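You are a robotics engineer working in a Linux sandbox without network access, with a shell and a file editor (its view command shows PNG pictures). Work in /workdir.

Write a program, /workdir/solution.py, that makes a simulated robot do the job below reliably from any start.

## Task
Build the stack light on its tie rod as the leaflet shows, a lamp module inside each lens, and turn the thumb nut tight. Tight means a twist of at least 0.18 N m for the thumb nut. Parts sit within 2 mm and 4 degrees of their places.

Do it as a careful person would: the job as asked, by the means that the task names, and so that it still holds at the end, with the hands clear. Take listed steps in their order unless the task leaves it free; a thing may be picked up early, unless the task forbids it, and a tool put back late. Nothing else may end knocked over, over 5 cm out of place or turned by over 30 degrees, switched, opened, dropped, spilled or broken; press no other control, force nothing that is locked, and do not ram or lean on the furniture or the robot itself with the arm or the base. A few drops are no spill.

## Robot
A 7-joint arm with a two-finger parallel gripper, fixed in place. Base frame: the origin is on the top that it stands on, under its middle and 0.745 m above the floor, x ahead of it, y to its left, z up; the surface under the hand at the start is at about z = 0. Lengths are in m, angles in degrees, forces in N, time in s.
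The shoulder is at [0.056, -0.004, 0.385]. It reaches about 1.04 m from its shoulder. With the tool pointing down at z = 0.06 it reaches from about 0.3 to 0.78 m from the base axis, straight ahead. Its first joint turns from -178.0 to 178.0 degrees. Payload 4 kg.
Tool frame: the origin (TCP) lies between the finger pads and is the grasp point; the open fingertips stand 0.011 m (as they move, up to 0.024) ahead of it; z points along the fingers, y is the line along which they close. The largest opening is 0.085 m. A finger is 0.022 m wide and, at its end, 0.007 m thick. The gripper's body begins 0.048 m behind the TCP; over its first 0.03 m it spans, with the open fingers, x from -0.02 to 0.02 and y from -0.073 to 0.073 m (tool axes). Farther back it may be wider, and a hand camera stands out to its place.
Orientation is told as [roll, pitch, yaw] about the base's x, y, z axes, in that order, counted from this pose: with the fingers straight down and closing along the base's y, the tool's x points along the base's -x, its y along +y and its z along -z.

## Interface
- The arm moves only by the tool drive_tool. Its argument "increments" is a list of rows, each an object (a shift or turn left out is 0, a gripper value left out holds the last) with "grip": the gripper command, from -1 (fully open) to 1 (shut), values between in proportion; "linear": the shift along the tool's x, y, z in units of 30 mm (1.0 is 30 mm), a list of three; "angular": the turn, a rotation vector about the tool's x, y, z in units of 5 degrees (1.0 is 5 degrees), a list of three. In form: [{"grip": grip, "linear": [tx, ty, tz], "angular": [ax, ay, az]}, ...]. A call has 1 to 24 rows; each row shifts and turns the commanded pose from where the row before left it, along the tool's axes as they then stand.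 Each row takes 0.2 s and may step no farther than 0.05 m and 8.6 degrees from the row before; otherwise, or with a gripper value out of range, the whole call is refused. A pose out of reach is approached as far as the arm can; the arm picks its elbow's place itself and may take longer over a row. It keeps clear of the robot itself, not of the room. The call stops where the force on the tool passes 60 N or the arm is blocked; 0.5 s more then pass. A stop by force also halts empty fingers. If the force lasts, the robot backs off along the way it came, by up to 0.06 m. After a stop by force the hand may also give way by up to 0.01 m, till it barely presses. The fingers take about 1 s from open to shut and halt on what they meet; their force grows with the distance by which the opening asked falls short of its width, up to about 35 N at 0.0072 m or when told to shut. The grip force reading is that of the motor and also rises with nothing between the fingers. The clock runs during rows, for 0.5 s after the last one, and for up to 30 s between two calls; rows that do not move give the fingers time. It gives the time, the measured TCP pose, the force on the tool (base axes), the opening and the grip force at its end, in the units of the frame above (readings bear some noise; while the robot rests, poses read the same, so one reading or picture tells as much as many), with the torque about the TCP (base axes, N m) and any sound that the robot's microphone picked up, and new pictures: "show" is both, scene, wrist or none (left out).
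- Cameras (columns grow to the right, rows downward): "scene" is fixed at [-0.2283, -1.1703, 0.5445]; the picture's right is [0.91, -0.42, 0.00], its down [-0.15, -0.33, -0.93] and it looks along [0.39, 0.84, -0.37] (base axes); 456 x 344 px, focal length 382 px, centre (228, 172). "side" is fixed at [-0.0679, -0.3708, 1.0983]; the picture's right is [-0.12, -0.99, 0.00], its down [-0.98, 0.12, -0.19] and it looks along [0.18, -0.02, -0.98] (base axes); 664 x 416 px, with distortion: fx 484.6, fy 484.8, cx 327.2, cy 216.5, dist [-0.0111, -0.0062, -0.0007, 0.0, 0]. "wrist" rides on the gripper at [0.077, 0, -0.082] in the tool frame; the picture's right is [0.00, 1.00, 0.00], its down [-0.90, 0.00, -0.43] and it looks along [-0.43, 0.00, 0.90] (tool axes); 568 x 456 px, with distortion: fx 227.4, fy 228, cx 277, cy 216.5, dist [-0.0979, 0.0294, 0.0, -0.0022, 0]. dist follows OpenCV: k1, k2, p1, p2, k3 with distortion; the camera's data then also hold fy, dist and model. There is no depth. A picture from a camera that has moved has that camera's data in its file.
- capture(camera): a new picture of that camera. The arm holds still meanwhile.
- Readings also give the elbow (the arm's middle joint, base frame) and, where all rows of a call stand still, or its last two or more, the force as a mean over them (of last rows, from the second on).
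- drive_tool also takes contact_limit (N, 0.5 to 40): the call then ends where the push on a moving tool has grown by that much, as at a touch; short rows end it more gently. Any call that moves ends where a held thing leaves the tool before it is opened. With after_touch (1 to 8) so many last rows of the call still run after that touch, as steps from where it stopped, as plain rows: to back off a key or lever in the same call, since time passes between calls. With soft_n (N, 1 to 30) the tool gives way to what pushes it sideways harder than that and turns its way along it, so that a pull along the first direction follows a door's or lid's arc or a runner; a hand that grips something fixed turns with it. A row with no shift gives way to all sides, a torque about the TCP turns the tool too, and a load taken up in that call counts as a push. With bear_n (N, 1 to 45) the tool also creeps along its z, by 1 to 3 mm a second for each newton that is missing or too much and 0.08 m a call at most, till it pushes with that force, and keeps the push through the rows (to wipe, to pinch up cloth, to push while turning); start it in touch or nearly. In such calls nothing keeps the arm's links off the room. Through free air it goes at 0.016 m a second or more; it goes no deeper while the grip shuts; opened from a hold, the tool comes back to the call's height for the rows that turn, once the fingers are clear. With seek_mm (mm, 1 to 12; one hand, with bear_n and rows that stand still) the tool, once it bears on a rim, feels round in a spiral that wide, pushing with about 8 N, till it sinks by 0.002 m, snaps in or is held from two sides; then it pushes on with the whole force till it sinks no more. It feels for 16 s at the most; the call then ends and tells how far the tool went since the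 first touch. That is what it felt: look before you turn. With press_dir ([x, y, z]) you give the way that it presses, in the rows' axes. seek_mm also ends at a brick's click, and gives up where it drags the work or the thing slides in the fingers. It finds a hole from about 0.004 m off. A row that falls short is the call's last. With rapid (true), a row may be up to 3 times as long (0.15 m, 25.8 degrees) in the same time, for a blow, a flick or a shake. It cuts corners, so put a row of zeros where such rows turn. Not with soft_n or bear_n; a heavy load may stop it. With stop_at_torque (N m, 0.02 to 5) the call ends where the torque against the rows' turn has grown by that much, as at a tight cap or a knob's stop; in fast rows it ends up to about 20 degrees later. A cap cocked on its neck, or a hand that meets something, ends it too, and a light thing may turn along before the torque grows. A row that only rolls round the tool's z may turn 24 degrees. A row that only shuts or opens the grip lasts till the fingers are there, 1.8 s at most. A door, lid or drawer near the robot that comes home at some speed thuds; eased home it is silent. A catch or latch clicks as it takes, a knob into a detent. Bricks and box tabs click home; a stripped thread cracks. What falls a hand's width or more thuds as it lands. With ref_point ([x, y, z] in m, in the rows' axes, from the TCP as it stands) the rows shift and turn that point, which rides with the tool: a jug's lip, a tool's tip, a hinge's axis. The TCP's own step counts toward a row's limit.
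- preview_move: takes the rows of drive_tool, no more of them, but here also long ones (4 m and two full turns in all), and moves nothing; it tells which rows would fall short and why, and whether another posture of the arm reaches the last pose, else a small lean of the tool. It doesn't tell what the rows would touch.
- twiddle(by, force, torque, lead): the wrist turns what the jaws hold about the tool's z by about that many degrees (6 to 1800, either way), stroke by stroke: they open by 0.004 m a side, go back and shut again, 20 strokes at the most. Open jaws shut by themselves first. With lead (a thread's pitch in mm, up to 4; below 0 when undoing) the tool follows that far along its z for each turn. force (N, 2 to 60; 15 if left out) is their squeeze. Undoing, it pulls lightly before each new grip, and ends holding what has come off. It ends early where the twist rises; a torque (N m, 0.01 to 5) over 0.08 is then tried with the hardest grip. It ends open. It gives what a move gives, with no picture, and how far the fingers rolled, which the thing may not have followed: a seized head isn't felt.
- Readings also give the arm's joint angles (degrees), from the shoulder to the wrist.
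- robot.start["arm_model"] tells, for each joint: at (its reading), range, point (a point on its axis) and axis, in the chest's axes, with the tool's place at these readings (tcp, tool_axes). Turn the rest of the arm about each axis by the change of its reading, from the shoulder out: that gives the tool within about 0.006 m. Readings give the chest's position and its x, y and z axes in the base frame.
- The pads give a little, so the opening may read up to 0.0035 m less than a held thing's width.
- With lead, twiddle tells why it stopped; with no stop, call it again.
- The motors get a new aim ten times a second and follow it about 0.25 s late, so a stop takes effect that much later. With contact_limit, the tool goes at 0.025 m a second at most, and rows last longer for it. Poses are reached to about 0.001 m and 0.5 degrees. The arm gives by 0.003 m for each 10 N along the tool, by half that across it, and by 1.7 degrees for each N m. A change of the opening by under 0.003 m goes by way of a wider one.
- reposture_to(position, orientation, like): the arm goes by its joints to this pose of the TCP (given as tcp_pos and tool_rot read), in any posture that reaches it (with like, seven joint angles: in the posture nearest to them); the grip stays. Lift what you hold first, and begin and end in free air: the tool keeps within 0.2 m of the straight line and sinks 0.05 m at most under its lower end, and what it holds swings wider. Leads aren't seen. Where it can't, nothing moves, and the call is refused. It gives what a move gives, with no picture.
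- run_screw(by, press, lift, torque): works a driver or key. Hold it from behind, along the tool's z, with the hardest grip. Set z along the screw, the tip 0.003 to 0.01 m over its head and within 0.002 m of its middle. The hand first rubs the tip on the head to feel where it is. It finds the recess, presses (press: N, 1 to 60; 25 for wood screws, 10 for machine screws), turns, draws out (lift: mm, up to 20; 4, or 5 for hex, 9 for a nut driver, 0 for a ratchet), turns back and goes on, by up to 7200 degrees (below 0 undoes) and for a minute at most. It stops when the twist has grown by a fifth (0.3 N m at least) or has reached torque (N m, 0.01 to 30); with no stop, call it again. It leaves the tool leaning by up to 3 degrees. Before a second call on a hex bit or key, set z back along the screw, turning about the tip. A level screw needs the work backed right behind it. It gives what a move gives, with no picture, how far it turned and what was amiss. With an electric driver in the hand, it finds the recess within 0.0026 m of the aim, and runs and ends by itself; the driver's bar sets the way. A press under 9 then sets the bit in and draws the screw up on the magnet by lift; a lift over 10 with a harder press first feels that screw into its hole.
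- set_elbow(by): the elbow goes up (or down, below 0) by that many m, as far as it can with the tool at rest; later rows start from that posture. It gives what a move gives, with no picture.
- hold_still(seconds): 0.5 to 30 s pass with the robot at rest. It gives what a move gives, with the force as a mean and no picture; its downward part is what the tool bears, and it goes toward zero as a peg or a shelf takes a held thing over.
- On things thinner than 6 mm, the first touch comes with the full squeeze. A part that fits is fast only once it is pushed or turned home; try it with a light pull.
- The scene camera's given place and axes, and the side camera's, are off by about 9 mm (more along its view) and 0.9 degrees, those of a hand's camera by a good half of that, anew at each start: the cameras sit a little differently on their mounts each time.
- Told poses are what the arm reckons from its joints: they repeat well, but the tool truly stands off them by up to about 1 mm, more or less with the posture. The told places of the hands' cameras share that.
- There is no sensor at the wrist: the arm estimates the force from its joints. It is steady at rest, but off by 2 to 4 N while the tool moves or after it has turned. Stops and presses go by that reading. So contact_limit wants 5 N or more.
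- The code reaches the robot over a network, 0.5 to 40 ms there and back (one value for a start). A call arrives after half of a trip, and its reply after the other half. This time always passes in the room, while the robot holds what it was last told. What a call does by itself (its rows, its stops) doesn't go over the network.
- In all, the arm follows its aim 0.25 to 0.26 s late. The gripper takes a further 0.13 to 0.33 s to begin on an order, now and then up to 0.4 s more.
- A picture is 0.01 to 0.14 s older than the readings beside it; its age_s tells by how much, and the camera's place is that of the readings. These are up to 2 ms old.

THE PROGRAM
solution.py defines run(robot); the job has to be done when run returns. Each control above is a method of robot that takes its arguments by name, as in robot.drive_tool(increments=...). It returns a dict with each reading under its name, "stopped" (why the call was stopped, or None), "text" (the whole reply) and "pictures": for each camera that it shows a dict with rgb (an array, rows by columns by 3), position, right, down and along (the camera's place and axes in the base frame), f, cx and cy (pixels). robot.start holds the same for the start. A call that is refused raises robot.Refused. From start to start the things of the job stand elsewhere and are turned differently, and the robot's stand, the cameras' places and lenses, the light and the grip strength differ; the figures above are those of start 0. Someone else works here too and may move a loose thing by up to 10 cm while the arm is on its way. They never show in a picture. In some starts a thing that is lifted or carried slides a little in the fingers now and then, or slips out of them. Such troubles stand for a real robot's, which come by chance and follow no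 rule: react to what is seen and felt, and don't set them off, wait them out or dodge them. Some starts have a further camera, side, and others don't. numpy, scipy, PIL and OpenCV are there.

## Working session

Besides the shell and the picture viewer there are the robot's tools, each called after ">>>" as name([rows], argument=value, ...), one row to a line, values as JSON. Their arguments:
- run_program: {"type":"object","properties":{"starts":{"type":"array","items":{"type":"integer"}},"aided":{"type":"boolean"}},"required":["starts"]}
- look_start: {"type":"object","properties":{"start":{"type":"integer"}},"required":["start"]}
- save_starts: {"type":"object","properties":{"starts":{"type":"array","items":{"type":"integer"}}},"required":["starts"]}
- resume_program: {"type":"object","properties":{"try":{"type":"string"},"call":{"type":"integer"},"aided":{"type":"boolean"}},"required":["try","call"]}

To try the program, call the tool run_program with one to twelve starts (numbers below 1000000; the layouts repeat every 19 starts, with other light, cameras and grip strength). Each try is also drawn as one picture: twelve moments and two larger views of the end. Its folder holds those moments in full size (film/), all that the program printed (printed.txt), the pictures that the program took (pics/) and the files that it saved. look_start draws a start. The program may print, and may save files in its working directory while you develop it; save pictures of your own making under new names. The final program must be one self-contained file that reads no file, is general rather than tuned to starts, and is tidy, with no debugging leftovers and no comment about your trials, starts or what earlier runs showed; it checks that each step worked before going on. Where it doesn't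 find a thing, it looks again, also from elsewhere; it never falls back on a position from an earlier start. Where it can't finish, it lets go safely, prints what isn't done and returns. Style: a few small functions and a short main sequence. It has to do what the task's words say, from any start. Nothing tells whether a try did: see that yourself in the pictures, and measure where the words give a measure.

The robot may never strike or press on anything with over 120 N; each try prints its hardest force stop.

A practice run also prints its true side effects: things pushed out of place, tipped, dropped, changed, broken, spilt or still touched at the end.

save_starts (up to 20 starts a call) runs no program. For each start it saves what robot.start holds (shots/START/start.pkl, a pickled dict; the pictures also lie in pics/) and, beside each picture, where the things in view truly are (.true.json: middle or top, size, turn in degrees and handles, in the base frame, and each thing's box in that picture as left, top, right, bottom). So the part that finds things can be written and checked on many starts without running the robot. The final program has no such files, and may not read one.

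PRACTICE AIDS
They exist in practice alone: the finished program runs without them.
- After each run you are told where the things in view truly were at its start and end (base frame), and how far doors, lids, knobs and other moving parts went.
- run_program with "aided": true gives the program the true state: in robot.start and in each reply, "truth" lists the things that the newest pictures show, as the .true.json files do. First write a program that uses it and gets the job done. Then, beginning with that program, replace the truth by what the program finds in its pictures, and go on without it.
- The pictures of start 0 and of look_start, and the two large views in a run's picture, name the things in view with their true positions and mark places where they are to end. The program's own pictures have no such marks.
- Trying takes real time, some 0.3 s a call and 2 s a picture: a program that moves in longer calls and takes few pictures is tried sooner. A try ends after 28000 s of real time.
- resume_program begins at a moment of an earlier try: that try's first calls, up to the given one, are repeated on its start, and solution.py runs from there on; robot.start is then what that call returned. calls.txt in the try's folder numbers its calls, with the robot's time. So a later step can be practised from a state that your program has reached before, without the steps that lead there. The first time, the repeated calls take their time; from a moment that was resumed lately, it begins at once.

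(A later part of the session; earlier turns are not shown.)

```bash
cd /workdir && cat dev/exp1.py && cat dev/m1.py && cat dev/mont.py dev/last.sh && ls runs && nproc && free -g
```

```text
ROD = np.array([0.1963,-0.3848,0])
def run(robot):
    a = Arm(robot); cap=lambda: robot.capture(camera='wrist')
    b = to_polar(a.pos, a.axes)
    a.reposture(*from_polar(b[0],0.33,0.33,0,0)); a.reposture(*from_polar(b[0],0.28,0.2,0,LEAN))
    a.free_bearing=np.radians(-70)
    L,S,T=0.027,0.047,0.046
    for xy,w,az,seat in (([0.0755,-0.341],L,-20,0.065),([0.049,-0.464],T,-40,0.060),([0.338,-0.2345],S,-90,0.087),
        ([0.077,-0.264],L,0,.105),([0.339,-0.61],T,-90,.1),([0.134,-0.196],S,-160,.127),
        ([0.245,-0.262],L,-130,.145),([0.166,-0.685],T,-50,.14),([0.277,-0.449],S,-100,.167),
        ([0.284,-0.329],L,-100,.185),([0.136,-0.501],T,-30,.18),([0.226,-0.584],S,-30,.207)):
        R=attitude(np.radians(az),LEAN); off=np.array([-0.011,0,fingertip(w)])
        p=np.array([*xy,0.0025])-R@off
        a.grip(w+0.02)
        a.travel(np.r_[p[:2],TRAVEL_Z],R)
        a.line(p+0.05*UP,R); a.settle(p,R); a.grip(w-0.008)
        R=attitude(np.radians(-25),LEAN); p=ROD+0.0025*UP-R@off
        a.travel(p+0.28*UP,R)
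        a.settle(p+0.242*UP,R); cap()
        if a.line(p+(seat+0.01)*UP,R,step=0.01,contact_limit=8):
            a.line(p+(seat-0.004)*UP,R,step=0.002,contact_limit=8)
        a.grip(w+0.02)
        a.line(a.pos-0.05*R[:,2],R); cap()
    a.rise()
    a.travel(*from_polar(np.radians(-80),0.28,0.2,0,LEAN)); a.reposture(*from_polar(np.radians(-80),0.45,0.25,0,0))
    R=attitude(np.radians(-130),0); off=np.array([0,0,fingertip(0.026)]); p=np.array([0.148,-0.4438,0.003])-R@off
    a.grip(0.042); a.travel(np.r_[p[:2],TRAVEL_Z],R); a.line(p+0.05*UP,R,contact_limit=10); cap(); a.settle(p,R); a.grip(0.018); cap()
    R=attitude(np.radians(-70),0); p=ROD+0.003*UP-R@off
    a.travel(p+0.28*UP,R); a.settle(p+0.24*UP,R); cap()
    a.line(p+0.22*UP,R,step=0.002,contact_limit=6); cap()
import sys; sys.path.insert(0,'dev')
from common import *; import pickle, json
from scipy.optimize import least_squares
from scipy import ndimage as ndi
np.set_printoptions(precision=2,suppress=True,linewidth=160)
S=pickle.load(open('runs/004_start0/shots.pkl','rb'))+pickle.load(open('runs/002_start0/shots.pkl','rb'))
def proj(p,P,m):
    A=np.array([p['right'],p['down'],p['along']])
    Q=((np.asarray(P)-p['position'])@A.T-m[:3])@Rot.from_rotvec(m[3:6]).as_matrix()
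    x,y=Q[...,0]/Q[...,2],Q[...,1]/Q[...,2]; r=x*x+y*y; k1,k2,p1,p2,k3=p['dist']
    g=1+r*(k1+r*(k2+r*k3)); s=1+m[6]
    return np.stack([s*p['f']*(x*g+2*p1*x*y+p2*(r+2*x*x))+p['cx']+m[7],s*p['fy']*(y*g+p1*(r+2*y*y)+2*p2*x*y)+p['cy']+m[8]],-1)
PROF={'lamp module':[(13.5,0),(13.5,21)],'tier spacer':[(23.5,5),(23.5,13),(20,16.5),(18.5,18)],'top cover':[(23.5,5),(23.5,17)],'red lens':[(23,0),(23,32)],'yellow lens':[(23,0),(23,32)],'thumb nut':[(12.5,4),(12.5,14)]}
def outline(p,c,prof,m,n=48):
    t=np.linspace(0,2*np.pi,180,endpoint=False)
    P=np.concatenate([np.column_stack([r*np.cos(t),r*np.sin(t),z+0*t])/1000 for r,z in prof])
    uv=proj(p,P+c,m); a=np.linspace(0,2*np.pi,n,endpoint=False); N=np.column_stack([np.cos(a),np.sin(a)])
    k=(uv@N.T).argmax(0); return P[k],uv[k],N
def edges(p,uv,N,w):
    s=np.arange(-w,w+.01,0.25); q=(uv[:,None]+N[:,None]*s[None,:,None]).astype(np.float32)
    v=cv2.remap(p['rgb'].astype(np.float32),q[...,0],q[...,1],cv2.INTER_CUBIC)
    g=np.linalg.norm(ndi.gaussian_filter1d(v,2.5,axis=1,order=1),axis=2); k=g.argmax(1)
    return uv+N*s[k][:,None]
if __name__=='__main__':
  for p in S[::4]:
    A=np.array([p['right'],p['down'],p['along']]); print(1000*p['R'].T@(p['position']-p['tcp']), 100*p['R'].T@A[2])
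  T=[t for t in json.load(open('shots/0/pics/000_wrist.true.json'))['things'] if t['name'] in PROF]
  C=np.array([t['centre'][:2] for t in T]); C0=C.copy(); m=np.r_[np.zeros(7),-.5,-.5]; z0=0
  mask=np.max([p['rgb'].max(2) for p in S],0)<135; mask=cv2.dilate(mask.astype(np.uint8),np.ones((25,25)))
  for it,w in enumerate([None,None,3,2,2,2]):
    obs=[]
    for i,p in enumerate(S):
        for j,t in enumerate(T):
            c=np.r_[C[j],z0]; d=c-p['position']
            if d@p['along']<0.55*np.linalg.norm(d): continue
            P,uv,N=outline(p,c,PROF[t['name']],m)
            if uv.min()<8 or uv[:,0].max()>560 or uv[:,1].max()>448 or mask[uv[:,1].astype(int),uv[:,0].astype(int)].any(): continue
            obs.append((i,j,P,edges(p,uv,N,w or 227*0.009/np.linalg.norm(d)+1),N))
    def res(x):
        m=x[:9].copy(); C=x[10:].reshape(-1,2)
        return np.concatenate([((proj(S[i],P+np.r_[C[j],x[9]],m)-e)*N).sum(1) for i,j,P,e,N in obs]+[(m[6:]-[0,-.5,-.5])*[1000,5,5]*(it!=4)]*100)
    r=least_squares(res,np.r_[m,z0,C.ravel()],loss='cauchy',f_scale=0.7,x_scale=np.r_[[.001]*7,1,1,[.001]*(1+C.size)],max_nfev=15); m=r.x[:9]; z0=r.x[9]; C=r.x[10:].reshape(-1,2)
    print(len(obs),m[:3]*1000,np.degrees(m[3:6]),m[6]*100,m[7:],z0*1000,np.median(abs(r.fun)))
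  print(((C-C0)*1000).T); np.save('dev/m0.npy',m)
import sys,pickle,cv2,numpy as np
# mont.py run out cols scale idx...
run,out,cols,sc=sys.argv[1],sys.argv[2],int(sys.argv[3]),float(sys.argv[4])
S=pickle.load(open(f'{run}/shots.pkl','rb'))
idx=[int(a) for a in sys.argv[5:]] or range(len(S))
ims=[]
for i in idx:
    im=cv2.resize(S[i]['rgb'],None,fx=abs(sc),fy=abs(sc),interpolation=cv2.INTER_CUBIC if abs(sc)>1 else cv2.INTER_AREA)
    if sc<0: im=im[::-1,::-1].copy()
    cv2.putText(im,f"{i} {S[i].get('tag','')}",(5,18),0,0.6,(255,255,0),2); ims.append(im)
while len(ims)%cols: ims.append(ims[0]*0)
cv2.imwrite(out,np.vstack([np.hstack(ims[r:r+cols]) for r in range(0,len(ims),cols)])[...,::-1])
#!/bin/bash
grep -v "^ *$" $(ls -d /workdir/runs/* | tail -1)/printed.txt | cut -c1-${1:-200}
002_start0
003_start0
004_start0
005_start0
006_start0
007_start0
008_start0
009_start0
012_start12
012_start25
012_start27
012_start36
012_start39
012_start47
2
               total        used        free      shared  buff/cache   available
Mem:               3           0           3           0           0           3
Swap:              0           0           0
```

```bash
cd /workdir && python dev/mont.py runs/012_start25 pics/a.png 3 1 && python dev/mont.py runs/012_start36 pics/b.png 3 1 && cat runs/012_start36/printed.txt | grep -v '^ *$' | cut -c1-200
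```

```text
#1 reposture t4.7 p[140.5 288.7 405.0] F[0.0 0.9 -1.1] o85.1 g0 q[80 0 6 107 0 73 0]   
#2 sweep t7.4 p[204.1 517.2 405.5] F[0.9 0.8 1.1] o85.1 g0 q[74 8 0 121 -2 1 2]   
#3 sweep/reposture t14.7 p[203.9 517.6 406.2] F[0.6 1.5 1.1] o85.1 g0 q[69 8 -5 121 12 1 -11]   
#4  PIC 0 
#5 hover/travel/sweep t18.5 p[217.9 645.1 299.6] F[0.5 0.7 0.6] o85.1 g0 q[24 63 -70 87 32 28 37]   
#6 hover/travel/sweep/reposture t24.6 p[218.3 644.9 299.6] F[0.4 0.3 -0.1] o85.1 g0 q[58 41 0 88 111 -47 -69]   
#7  PIC 1 
#8 hover/travel/sweep t26.7 p[110.9 413.2 300.3] F[0.6 1.2 1.3] o85.1 g0 q[46 19 -6 136 92 -44 -34]   
#9 hover/travel/sweep/reposture t27.6 p[111.1 413.8 300.3] F[-0.3 0.7 -0.4] o85.1 g0 q[48 19 -4 136 92 -44 -34]   
#10  PIC 2 
#11 hover/travel/sweep t29.8 p[204.6 312.2 300.1] F[1.0 0.4 1.3] o85.1 g0 q[29 20 9 134 116 -61 -30]   
#12 hover/travel/sweep/reposture t30.9 p[204.6 312.6 299.7] F[0.8 0.2 0.1] o85.1 g0 q[22 20 -1 134 117 -58 -31]   
#13  PIC 3 
#14 hover/travel/sweep t33.3 p[279.4 476.6 300.1] F[0.2 0.2 1.5] o85.1 g0 q[36 30 -6 114 106 -46 -50]   
#15 hover/travel/sweep/reposture t34.2 p[279.7 476.1 300.5] F[-0.4 -0.5 -0.3] o85.1 g0 q[39 30 -1 114 104 -48 -50]   
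#16  PIC 4 
#17 hover/travel/sweep t37.8 p[285.1 488.1 299.9] F[1.6 2.2 0.7] o85.1 g0 q[78 22 17 131 16 -24 -18]   
#18 hover/travel/sweep/reposture t39.4 p[285.5 487.5 300.2] F[0.9 2.4 0.4] o85.1 g0 q[64 21 0 131 1 -22 -1]   
#19 hover/travel/sweep t43.6 p[279.8 476.3 300.1] F[1.9 2.5 -0.2] o85.1 g0 q[99 30 12 114 -107 -42 51]   
#20 hover/travel/sweep/reposture t44.9 p[280.1 476.2 300.3] F[1.7 2.2 -0.3] o85.1 g0 q[89 30 -2 114 -103 -49 49]   
#21  PIC 5 
#22 hover/travel/sweep t46.5 p[341.9 307.0 300.7] F[0.8 2.1 -0.1] o85.1 g0 q[81 18 3 136 -92 -44 34]   
#23 hover/travel/sweep/reposture t47.2 p[342.2 306.9 300.2] F[1.3 2.8 -0.5] o85.1 g0 q[81 19 2 136 -93 -45 34]   
#24  PIC 6 
#25 hover/travel/sweep t49.6 p[449.4 537.8 299.4] F[0.9 1.1 -0.3] o85.1 g0 q[72 42 -2 88 -110 -48 68]   
#26 hover/travel/sweep/reposture t50.4 p[449.0 537.6 299.6] F[1.2 1.5 -0.7] o85.1 g0 q[72 42 -1 88 -110 -48 68]   
#27  PIC 7 
```

View /workdir/pics/a.png

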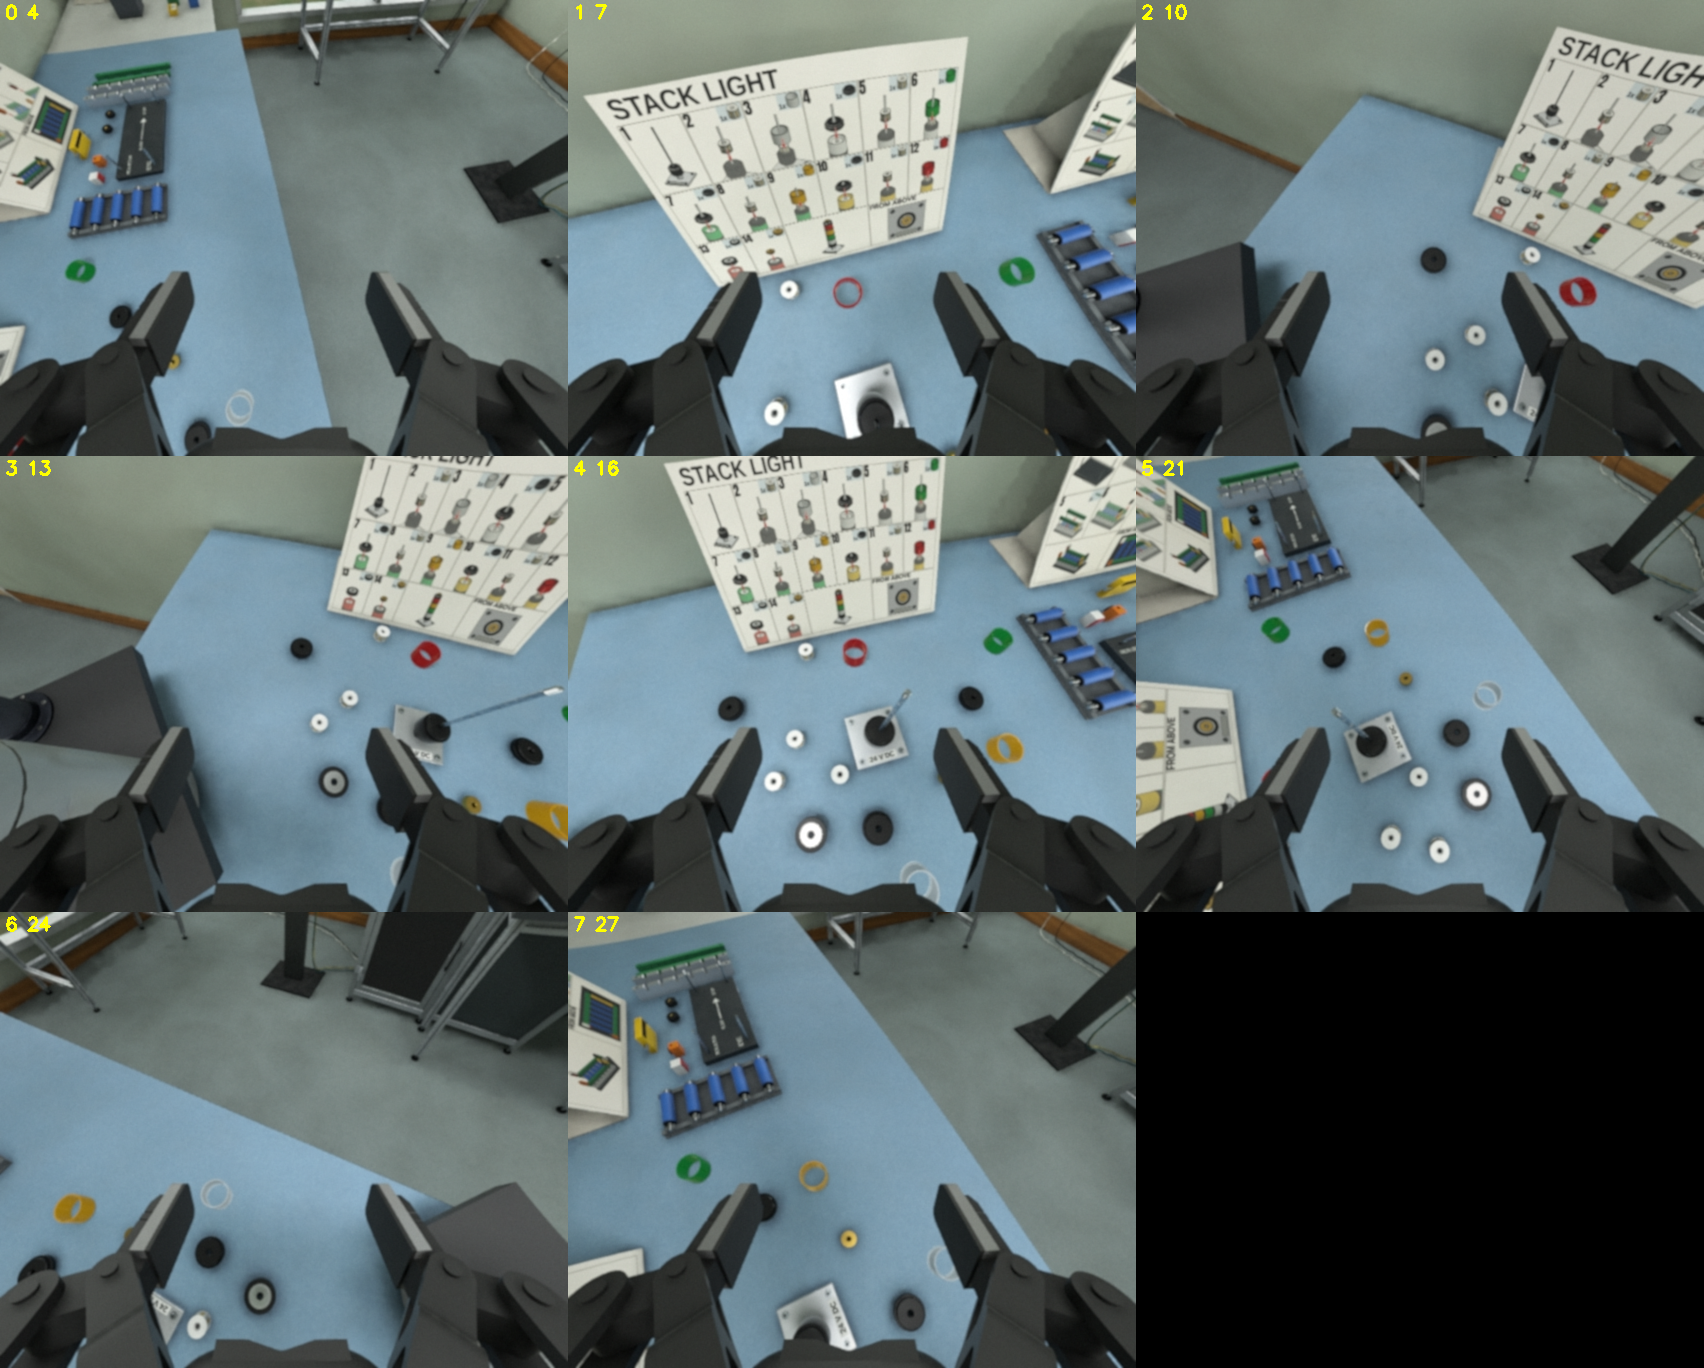

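View /workdir/pics/b.png

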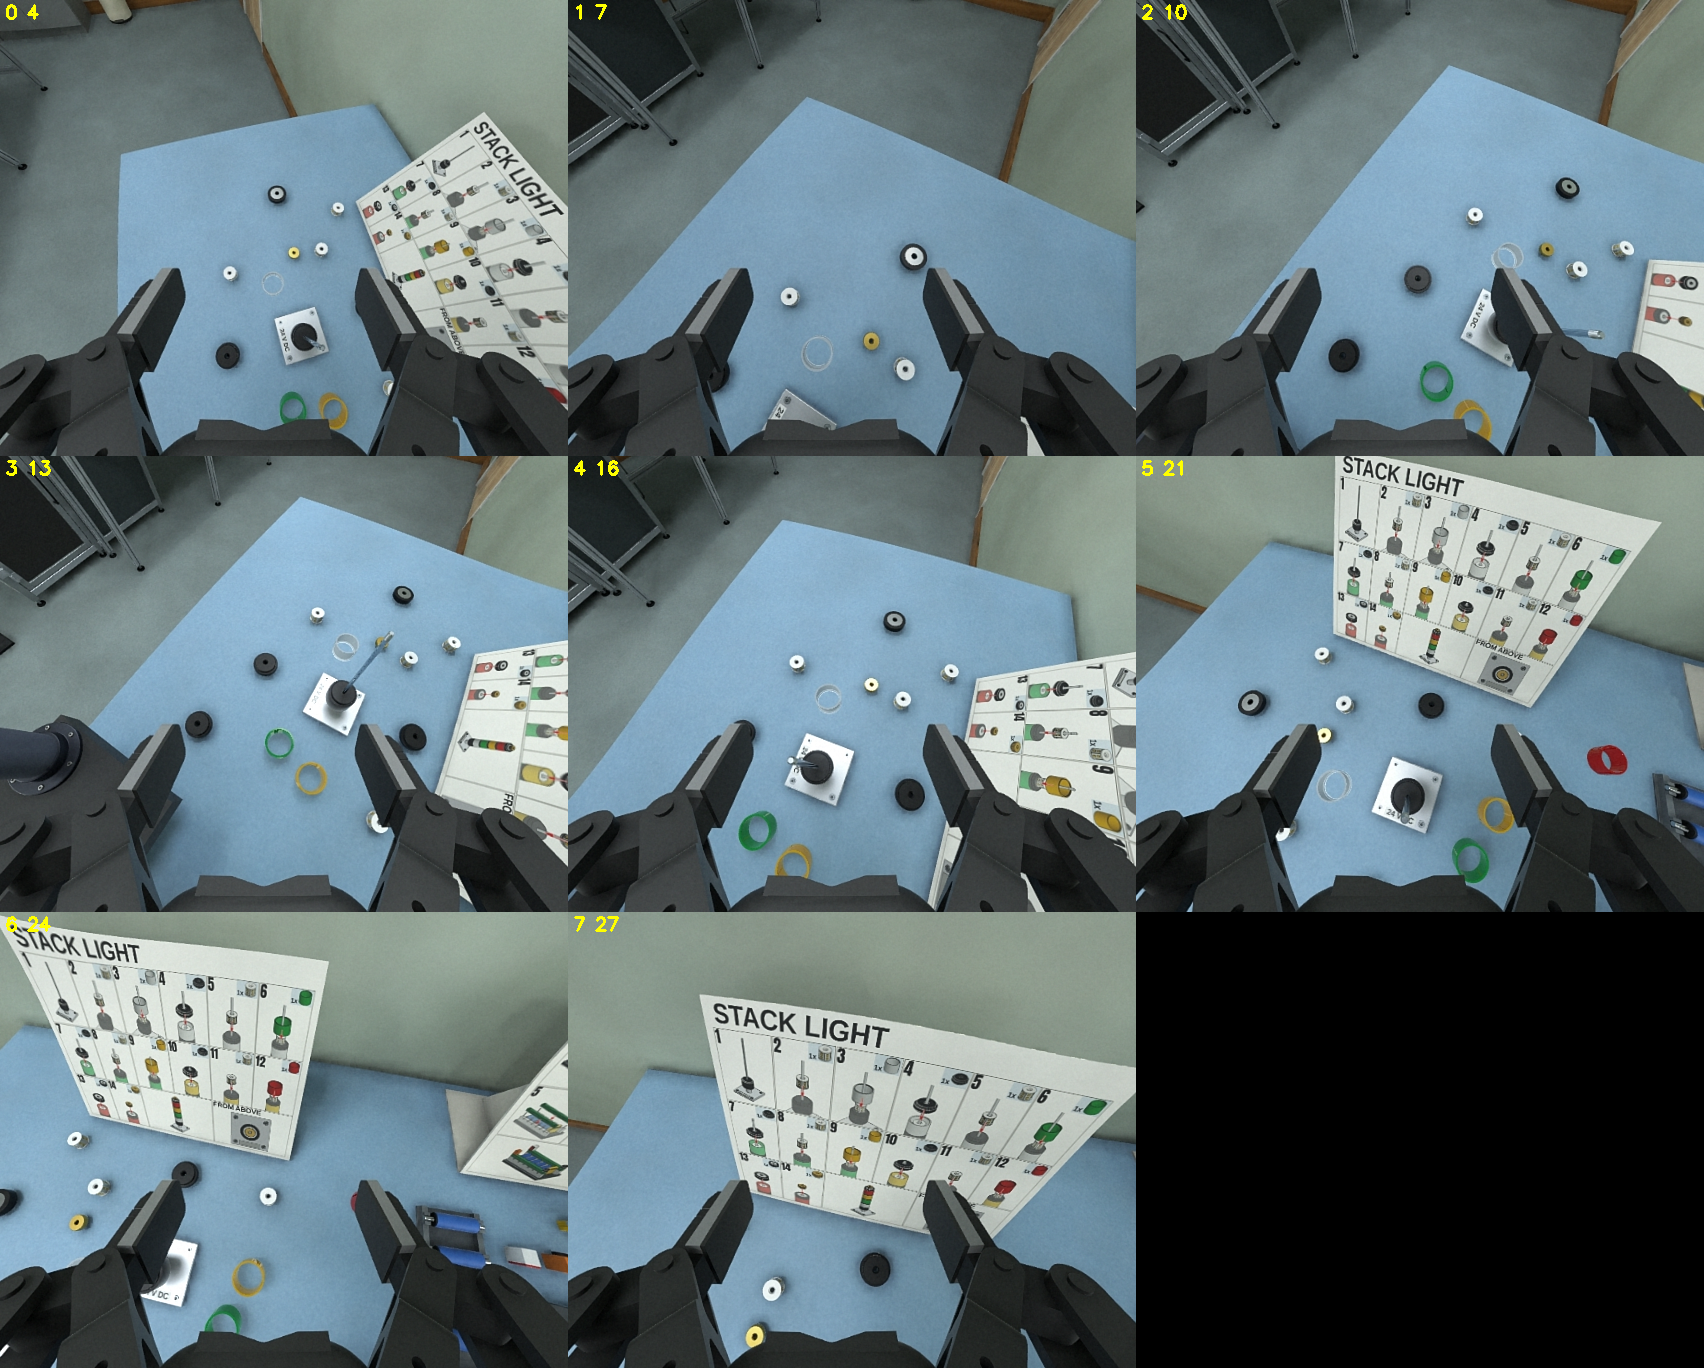

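```bash
cd /workdir && cat > dev/crops.py <<'E'
import pickle,glob,cv2,numpy as np,sys
sys.path.insert(0,'dev')
from scipy.spatial.transform import Rotation as Rot
def proj(p,P):
    A=np.array([p['right'],p['down'],p['along']])
    Q=((np.asarray(P)-p['position'])@A.T)
    x,y=Q[...,0]/Q[...,2],Q[...,1]/Q[...,2]; r=x*x+y*y; k1,k2,p1,p2,k3=p['dist']
    g=1+r*(k1+r*(k2+r*k3))
    return np.stack([p['f']*(x*g+2*p1*x*y+p2*(r+2*x*x))+p['cx'],p['fy']*(y*g+p1*(r+2*y*y)+2*p2*x*y)+p['cy']],-1)
rows=[]
for run in sorted(glob.glob('runs/012*')):
    S=pickle.load(open(run+'/shots.pkl','rb')); row=[]; row2=[]
    print(run,S[0]['rgb'].shape,S[0]['f'],S[0]['cx'],S[0]['cy'],S[0]['dist'],S[0].get('model'))
    for name,n in (('white',4),('clear',4),('lamp',3),('nut',3),('cover',2),('spacer',2)):
        c=[]
        for p in S:
            im=cv2.GaussianBlur(p['rgb'].astype(np.float32),(0,0),0.8)+8; r,g,b=im.transpose(2,0,1)
            m=(r/b>.55)&(r/b<.85)&(g/b>.78)&(g/b<.97)&(b>60); N=im/np.median(im[m],0); a=np.log(N[...,0]/N[...,2])
            for t in p['truth']:
                if name in t['name']:
                    u,v=proj(p,t['centre']).astype(int)
                    if 28<u<540 and 28<v<428 and (v<260 or 190<u<370): c.append((p['rgb'][v-28:v+28,u-28:u+28],cv2.applyColorMap(np.clip(a[v-28:v+28,u-28:u+28]*400+64,0,255).astype(np.uint8),cv2.COLORMAP_TURBO)[...,::-1]))
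        if not c: continue
        for k in np.linspace(0,len(c)-1,n).astype(int): row.append(c[k][0]); row2.append(c[k][1])
    rows+= [np.hstack(row),np.hstack(row2)]
print({t['name'] for p in S for t in p['truth']})
cv2.imwrite('pics/a.png',cv2.resize(np.vstack(rows),None,fx=2,fy=2,interpolation=cv2.INTER_NEAREST)[...,::-1])
E
python dev/crops.py
python - <<'E'
import json,glob,numpy as np,pickle
for s in range(19):
    L=None
    for k in range(s,60,19):
        for f in glob.glob(f'/workdir/shots/{k}/pics/*.true.json'):
            for t in json.load(open(f))['things']:
                if 'leaf' in t['name']: L=t
    st=pickle.load(open(f'/workdir/shots/{s}/start.pkl','rb'))
    print(s,{k:v for k,v in (L or {}).items() if k in('centre','turn','yaw')},st['tcp_pos'],st['tool_rot'])
E
```

```text
runs/012_start12 (456, 568, 3) 227.4 277.0 216.5 [-0.0979  0.0294  0.     -0.0022  0.    ] radial
runs/012_start25 (456, 568, 3) 227.4 277.0 216.5 [-0.0979  0.0294  0.     -0.0022  0.    ] radial
runs/012_start27 (456, 568, 3) 227.4 277.0 216.5 [-0.0979  0.0294  0.     -0.0022  0.    ] radial
runs/012_start36 (456, 568, 3) 227.4 277.0 216.5 [-0.0979  0.0294  0.     -0.0022  0.    ] radial
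runs/012_start39 (456, 568, 3) 227.4 277.0 216.5 [-0.0979  0.0294  0.     -0.0022  0.    ] radial
runs/012_start47 (456, 568, 3) 227.4 277.0 216.5 [-0.0979  0.0294  0.     -0.0022  0.    ] radial
{'top cover', 'stack light leaflet', 'green lens', 'red lens', 'white lens', 'conveyor roller', 'tier spacer', 'lamp module', 'yellow lens', 'thumb nut'}
0 {'centre': [0.515, -0.385, 0.133], 'yaw': -90.0} [0.2817, -0.3393, 0.4743] [0.0, 0.0, 0.0]
1 {} [0.4168, 0.1948, 0.4831] [0.1, -0.1, 0.0]
2 {} [0.2462, -0.2842, 0.4974] [0.0, 0.0, 0.0]
3 {'centre': [0.415, -0.485, 0.133], 'yaw': -90.0} [0.2789, -0.2513, 0.4761] [0.0, 0.1, 0.0]
4 {} [0.1974, 0.3803, 0.4826] [0.0, 0.0, 0.0]
5 {} [0.0486, -0.4574, 0.4253] [0.0, 0.0, 0.0]
6 {'centre': [0.713, 0.092, 0.133], 'yaw': -45.0} [0.5122, 0.1799, 0.4499] [0.0, 0.0, 0.0]
7 {} [0.4676, 0.276, 0.4038] [0.0, 0.0, -0.1]
8 {} [0.3362, 0.1684, 0.4959] [0.0, 0.0, 0.0]
9 {} [0.4522, -0.0841, 0.4575] [0.0, -0.1, -0.1]
10 {'centre': [0.739, -0.019, 0.133], 'yaw': -135.0} [0.4818, 0.0812, 0.408] [0.1, -0.1, 0.2]
11 {'centre': [0.516, -0.463, 0.133], 'yaw': -90.0} [-0.035, -0.3745, 0.4684] [0.0, 0.0, 0.0]
12 {'centre': [0.377, 0.418, 0.133], 'yaw': 1.0} [0.268, 0.3742, 0.4368] [0.0, -0.1, 0.0]
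13 {} [0.4562, -0.0868, 0.433] [0.0, -0.1, 0.0]
14 {} [0.4019, 0.191, 0.4726] [0.0, 0.1, -0.1]
15 {} [0.4608, -0.0359, 0.4306] [0.0, -0.1, -0.1]
16 {'centre': [0.473, -0.403, 0.133], 'yaw': -92.0} [0.2185, -0.4044, 0.402] [0.1, 0.0, 0.0]
17 {} [0.1608, 0.4324, 0.4397] [0.0, 0.0, 0.0]
18 {'centre': [0.573, -0.421, 0.133], 'yaw': -92.0} [0.2126, -0.3107, 0.5048] [0.0, 0.0, 0.0]
```

View /workdir/pics/a.png

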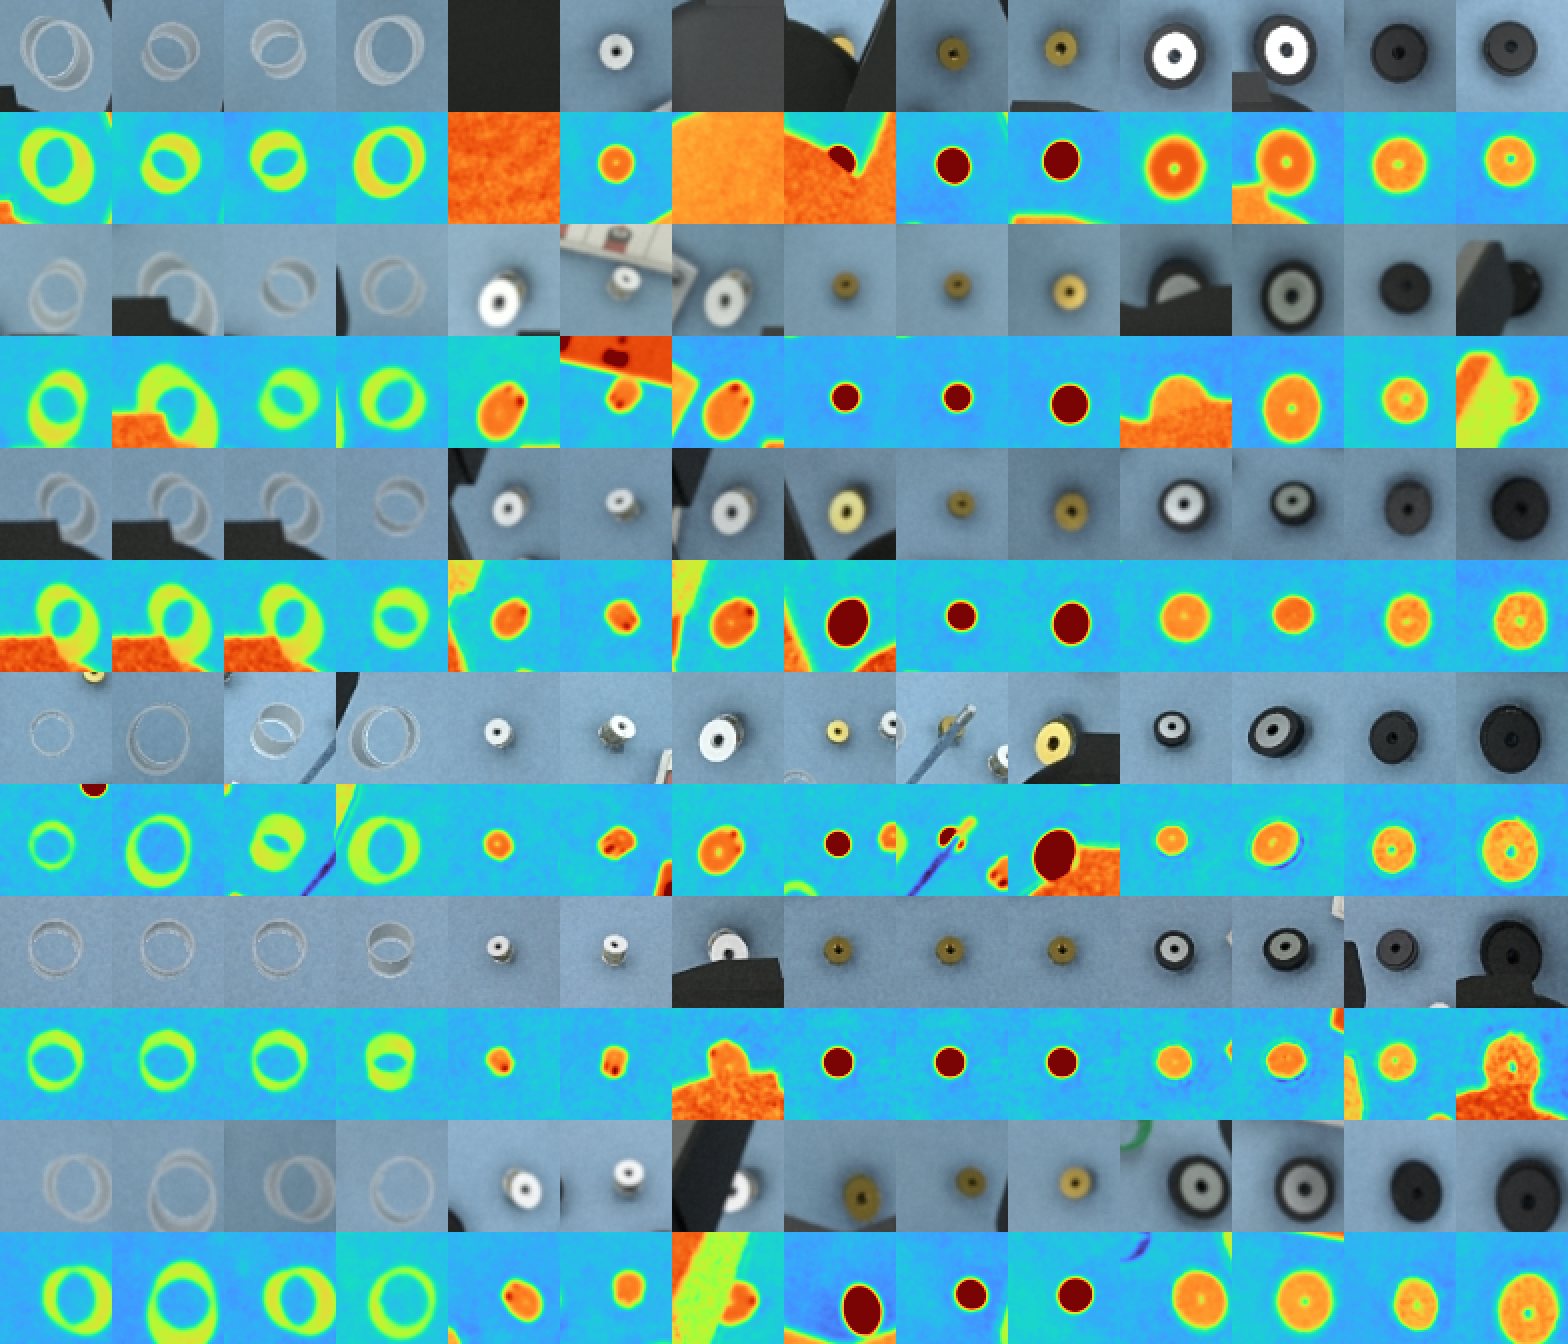

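```bash
cd /workdir && python - <<'E'
import pickle
S=pickle.load(open('runs/007_start0/shots.pkl','rb'))
for i,p in enumerate(S): print(i,p['tag'],p['tcp_pos'],p['opening'],end=' | ')
E
python dev/mont.py runs/007_start0 pics/a.png 3 1 0 2 4 5 22 23 24 25 26
```

```text
0 15  [0.1862, -0.3798, 0.2682] 0.026 | 1 20  [0.1513, -0.3639, 0.1201] 0.0473 | 2 31  [0.1877, -0.3807, 0.2672] 0.0456 | 3 36  [0.1536, -0.3649, 0.1195] 0.0664 | 4 55  [0.1884, -0.3816, 0.2668] 0.0468 | 5 60  [0.1539, -0.3645, 0.1438] 0.0668 | 6 70  [0.1863, -0.3799, 0.2683] 0.0265 | 7 75  [0.1523, -0.3636, 0.1635] 0.0473 | 8 89  [0.188, -0.381, 0.2668] 0.0456 | 9 94  [0.1521, -0.3651, 0.1579] 0.0664 | 10 110  [0.1877, -0.381, 0.2661] 0.046 | 11 115  [0.1529, -0.3652, 0.1833] 0.0672 | 12 131  [0.1861, -0.3799, 0.2679] 0.0269 | 13 136  [0.1514, -0.3635, 0.2037] 0.0477 | 14 149  [0.1875, -0.3809, 0.2665] 0.046 | 15 154  [0.1527, -0.3654, 0.1963] 0.0655 | 16 170  [0.1884, -0.3809, 0.2664] 0.0468 | 17 175  [0.1547, -0.3649, 0.2241] 0.0676 | 18 193  [0.1869, -0.3804, 0.2685] 0.026 | 19 198  [0.1514, -0.3637, 0.2428] 0.0473 | 20 210  [0.1881, -0.3809, 0.2668] 0.046 | 21 215  [0.1532, -0.3646, 0.2362] 0.0659 | 22 228  [0.1878, -0.3814, 0.2663] 0.046 | 23 233  [0.1535, -0.3645, 0.2647] 0.0668 | 24 241  [0.1476, -0.4442, 0.0778] 0.042 | 25 246  [0.1474, -0.4432, 0.0271] 0.026 | 26 252  [0.1961, -0.3849, 0.2669] 0.026 | 27 254  [0.1962, -0.3851, 0.2568] 0.026 | 
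```

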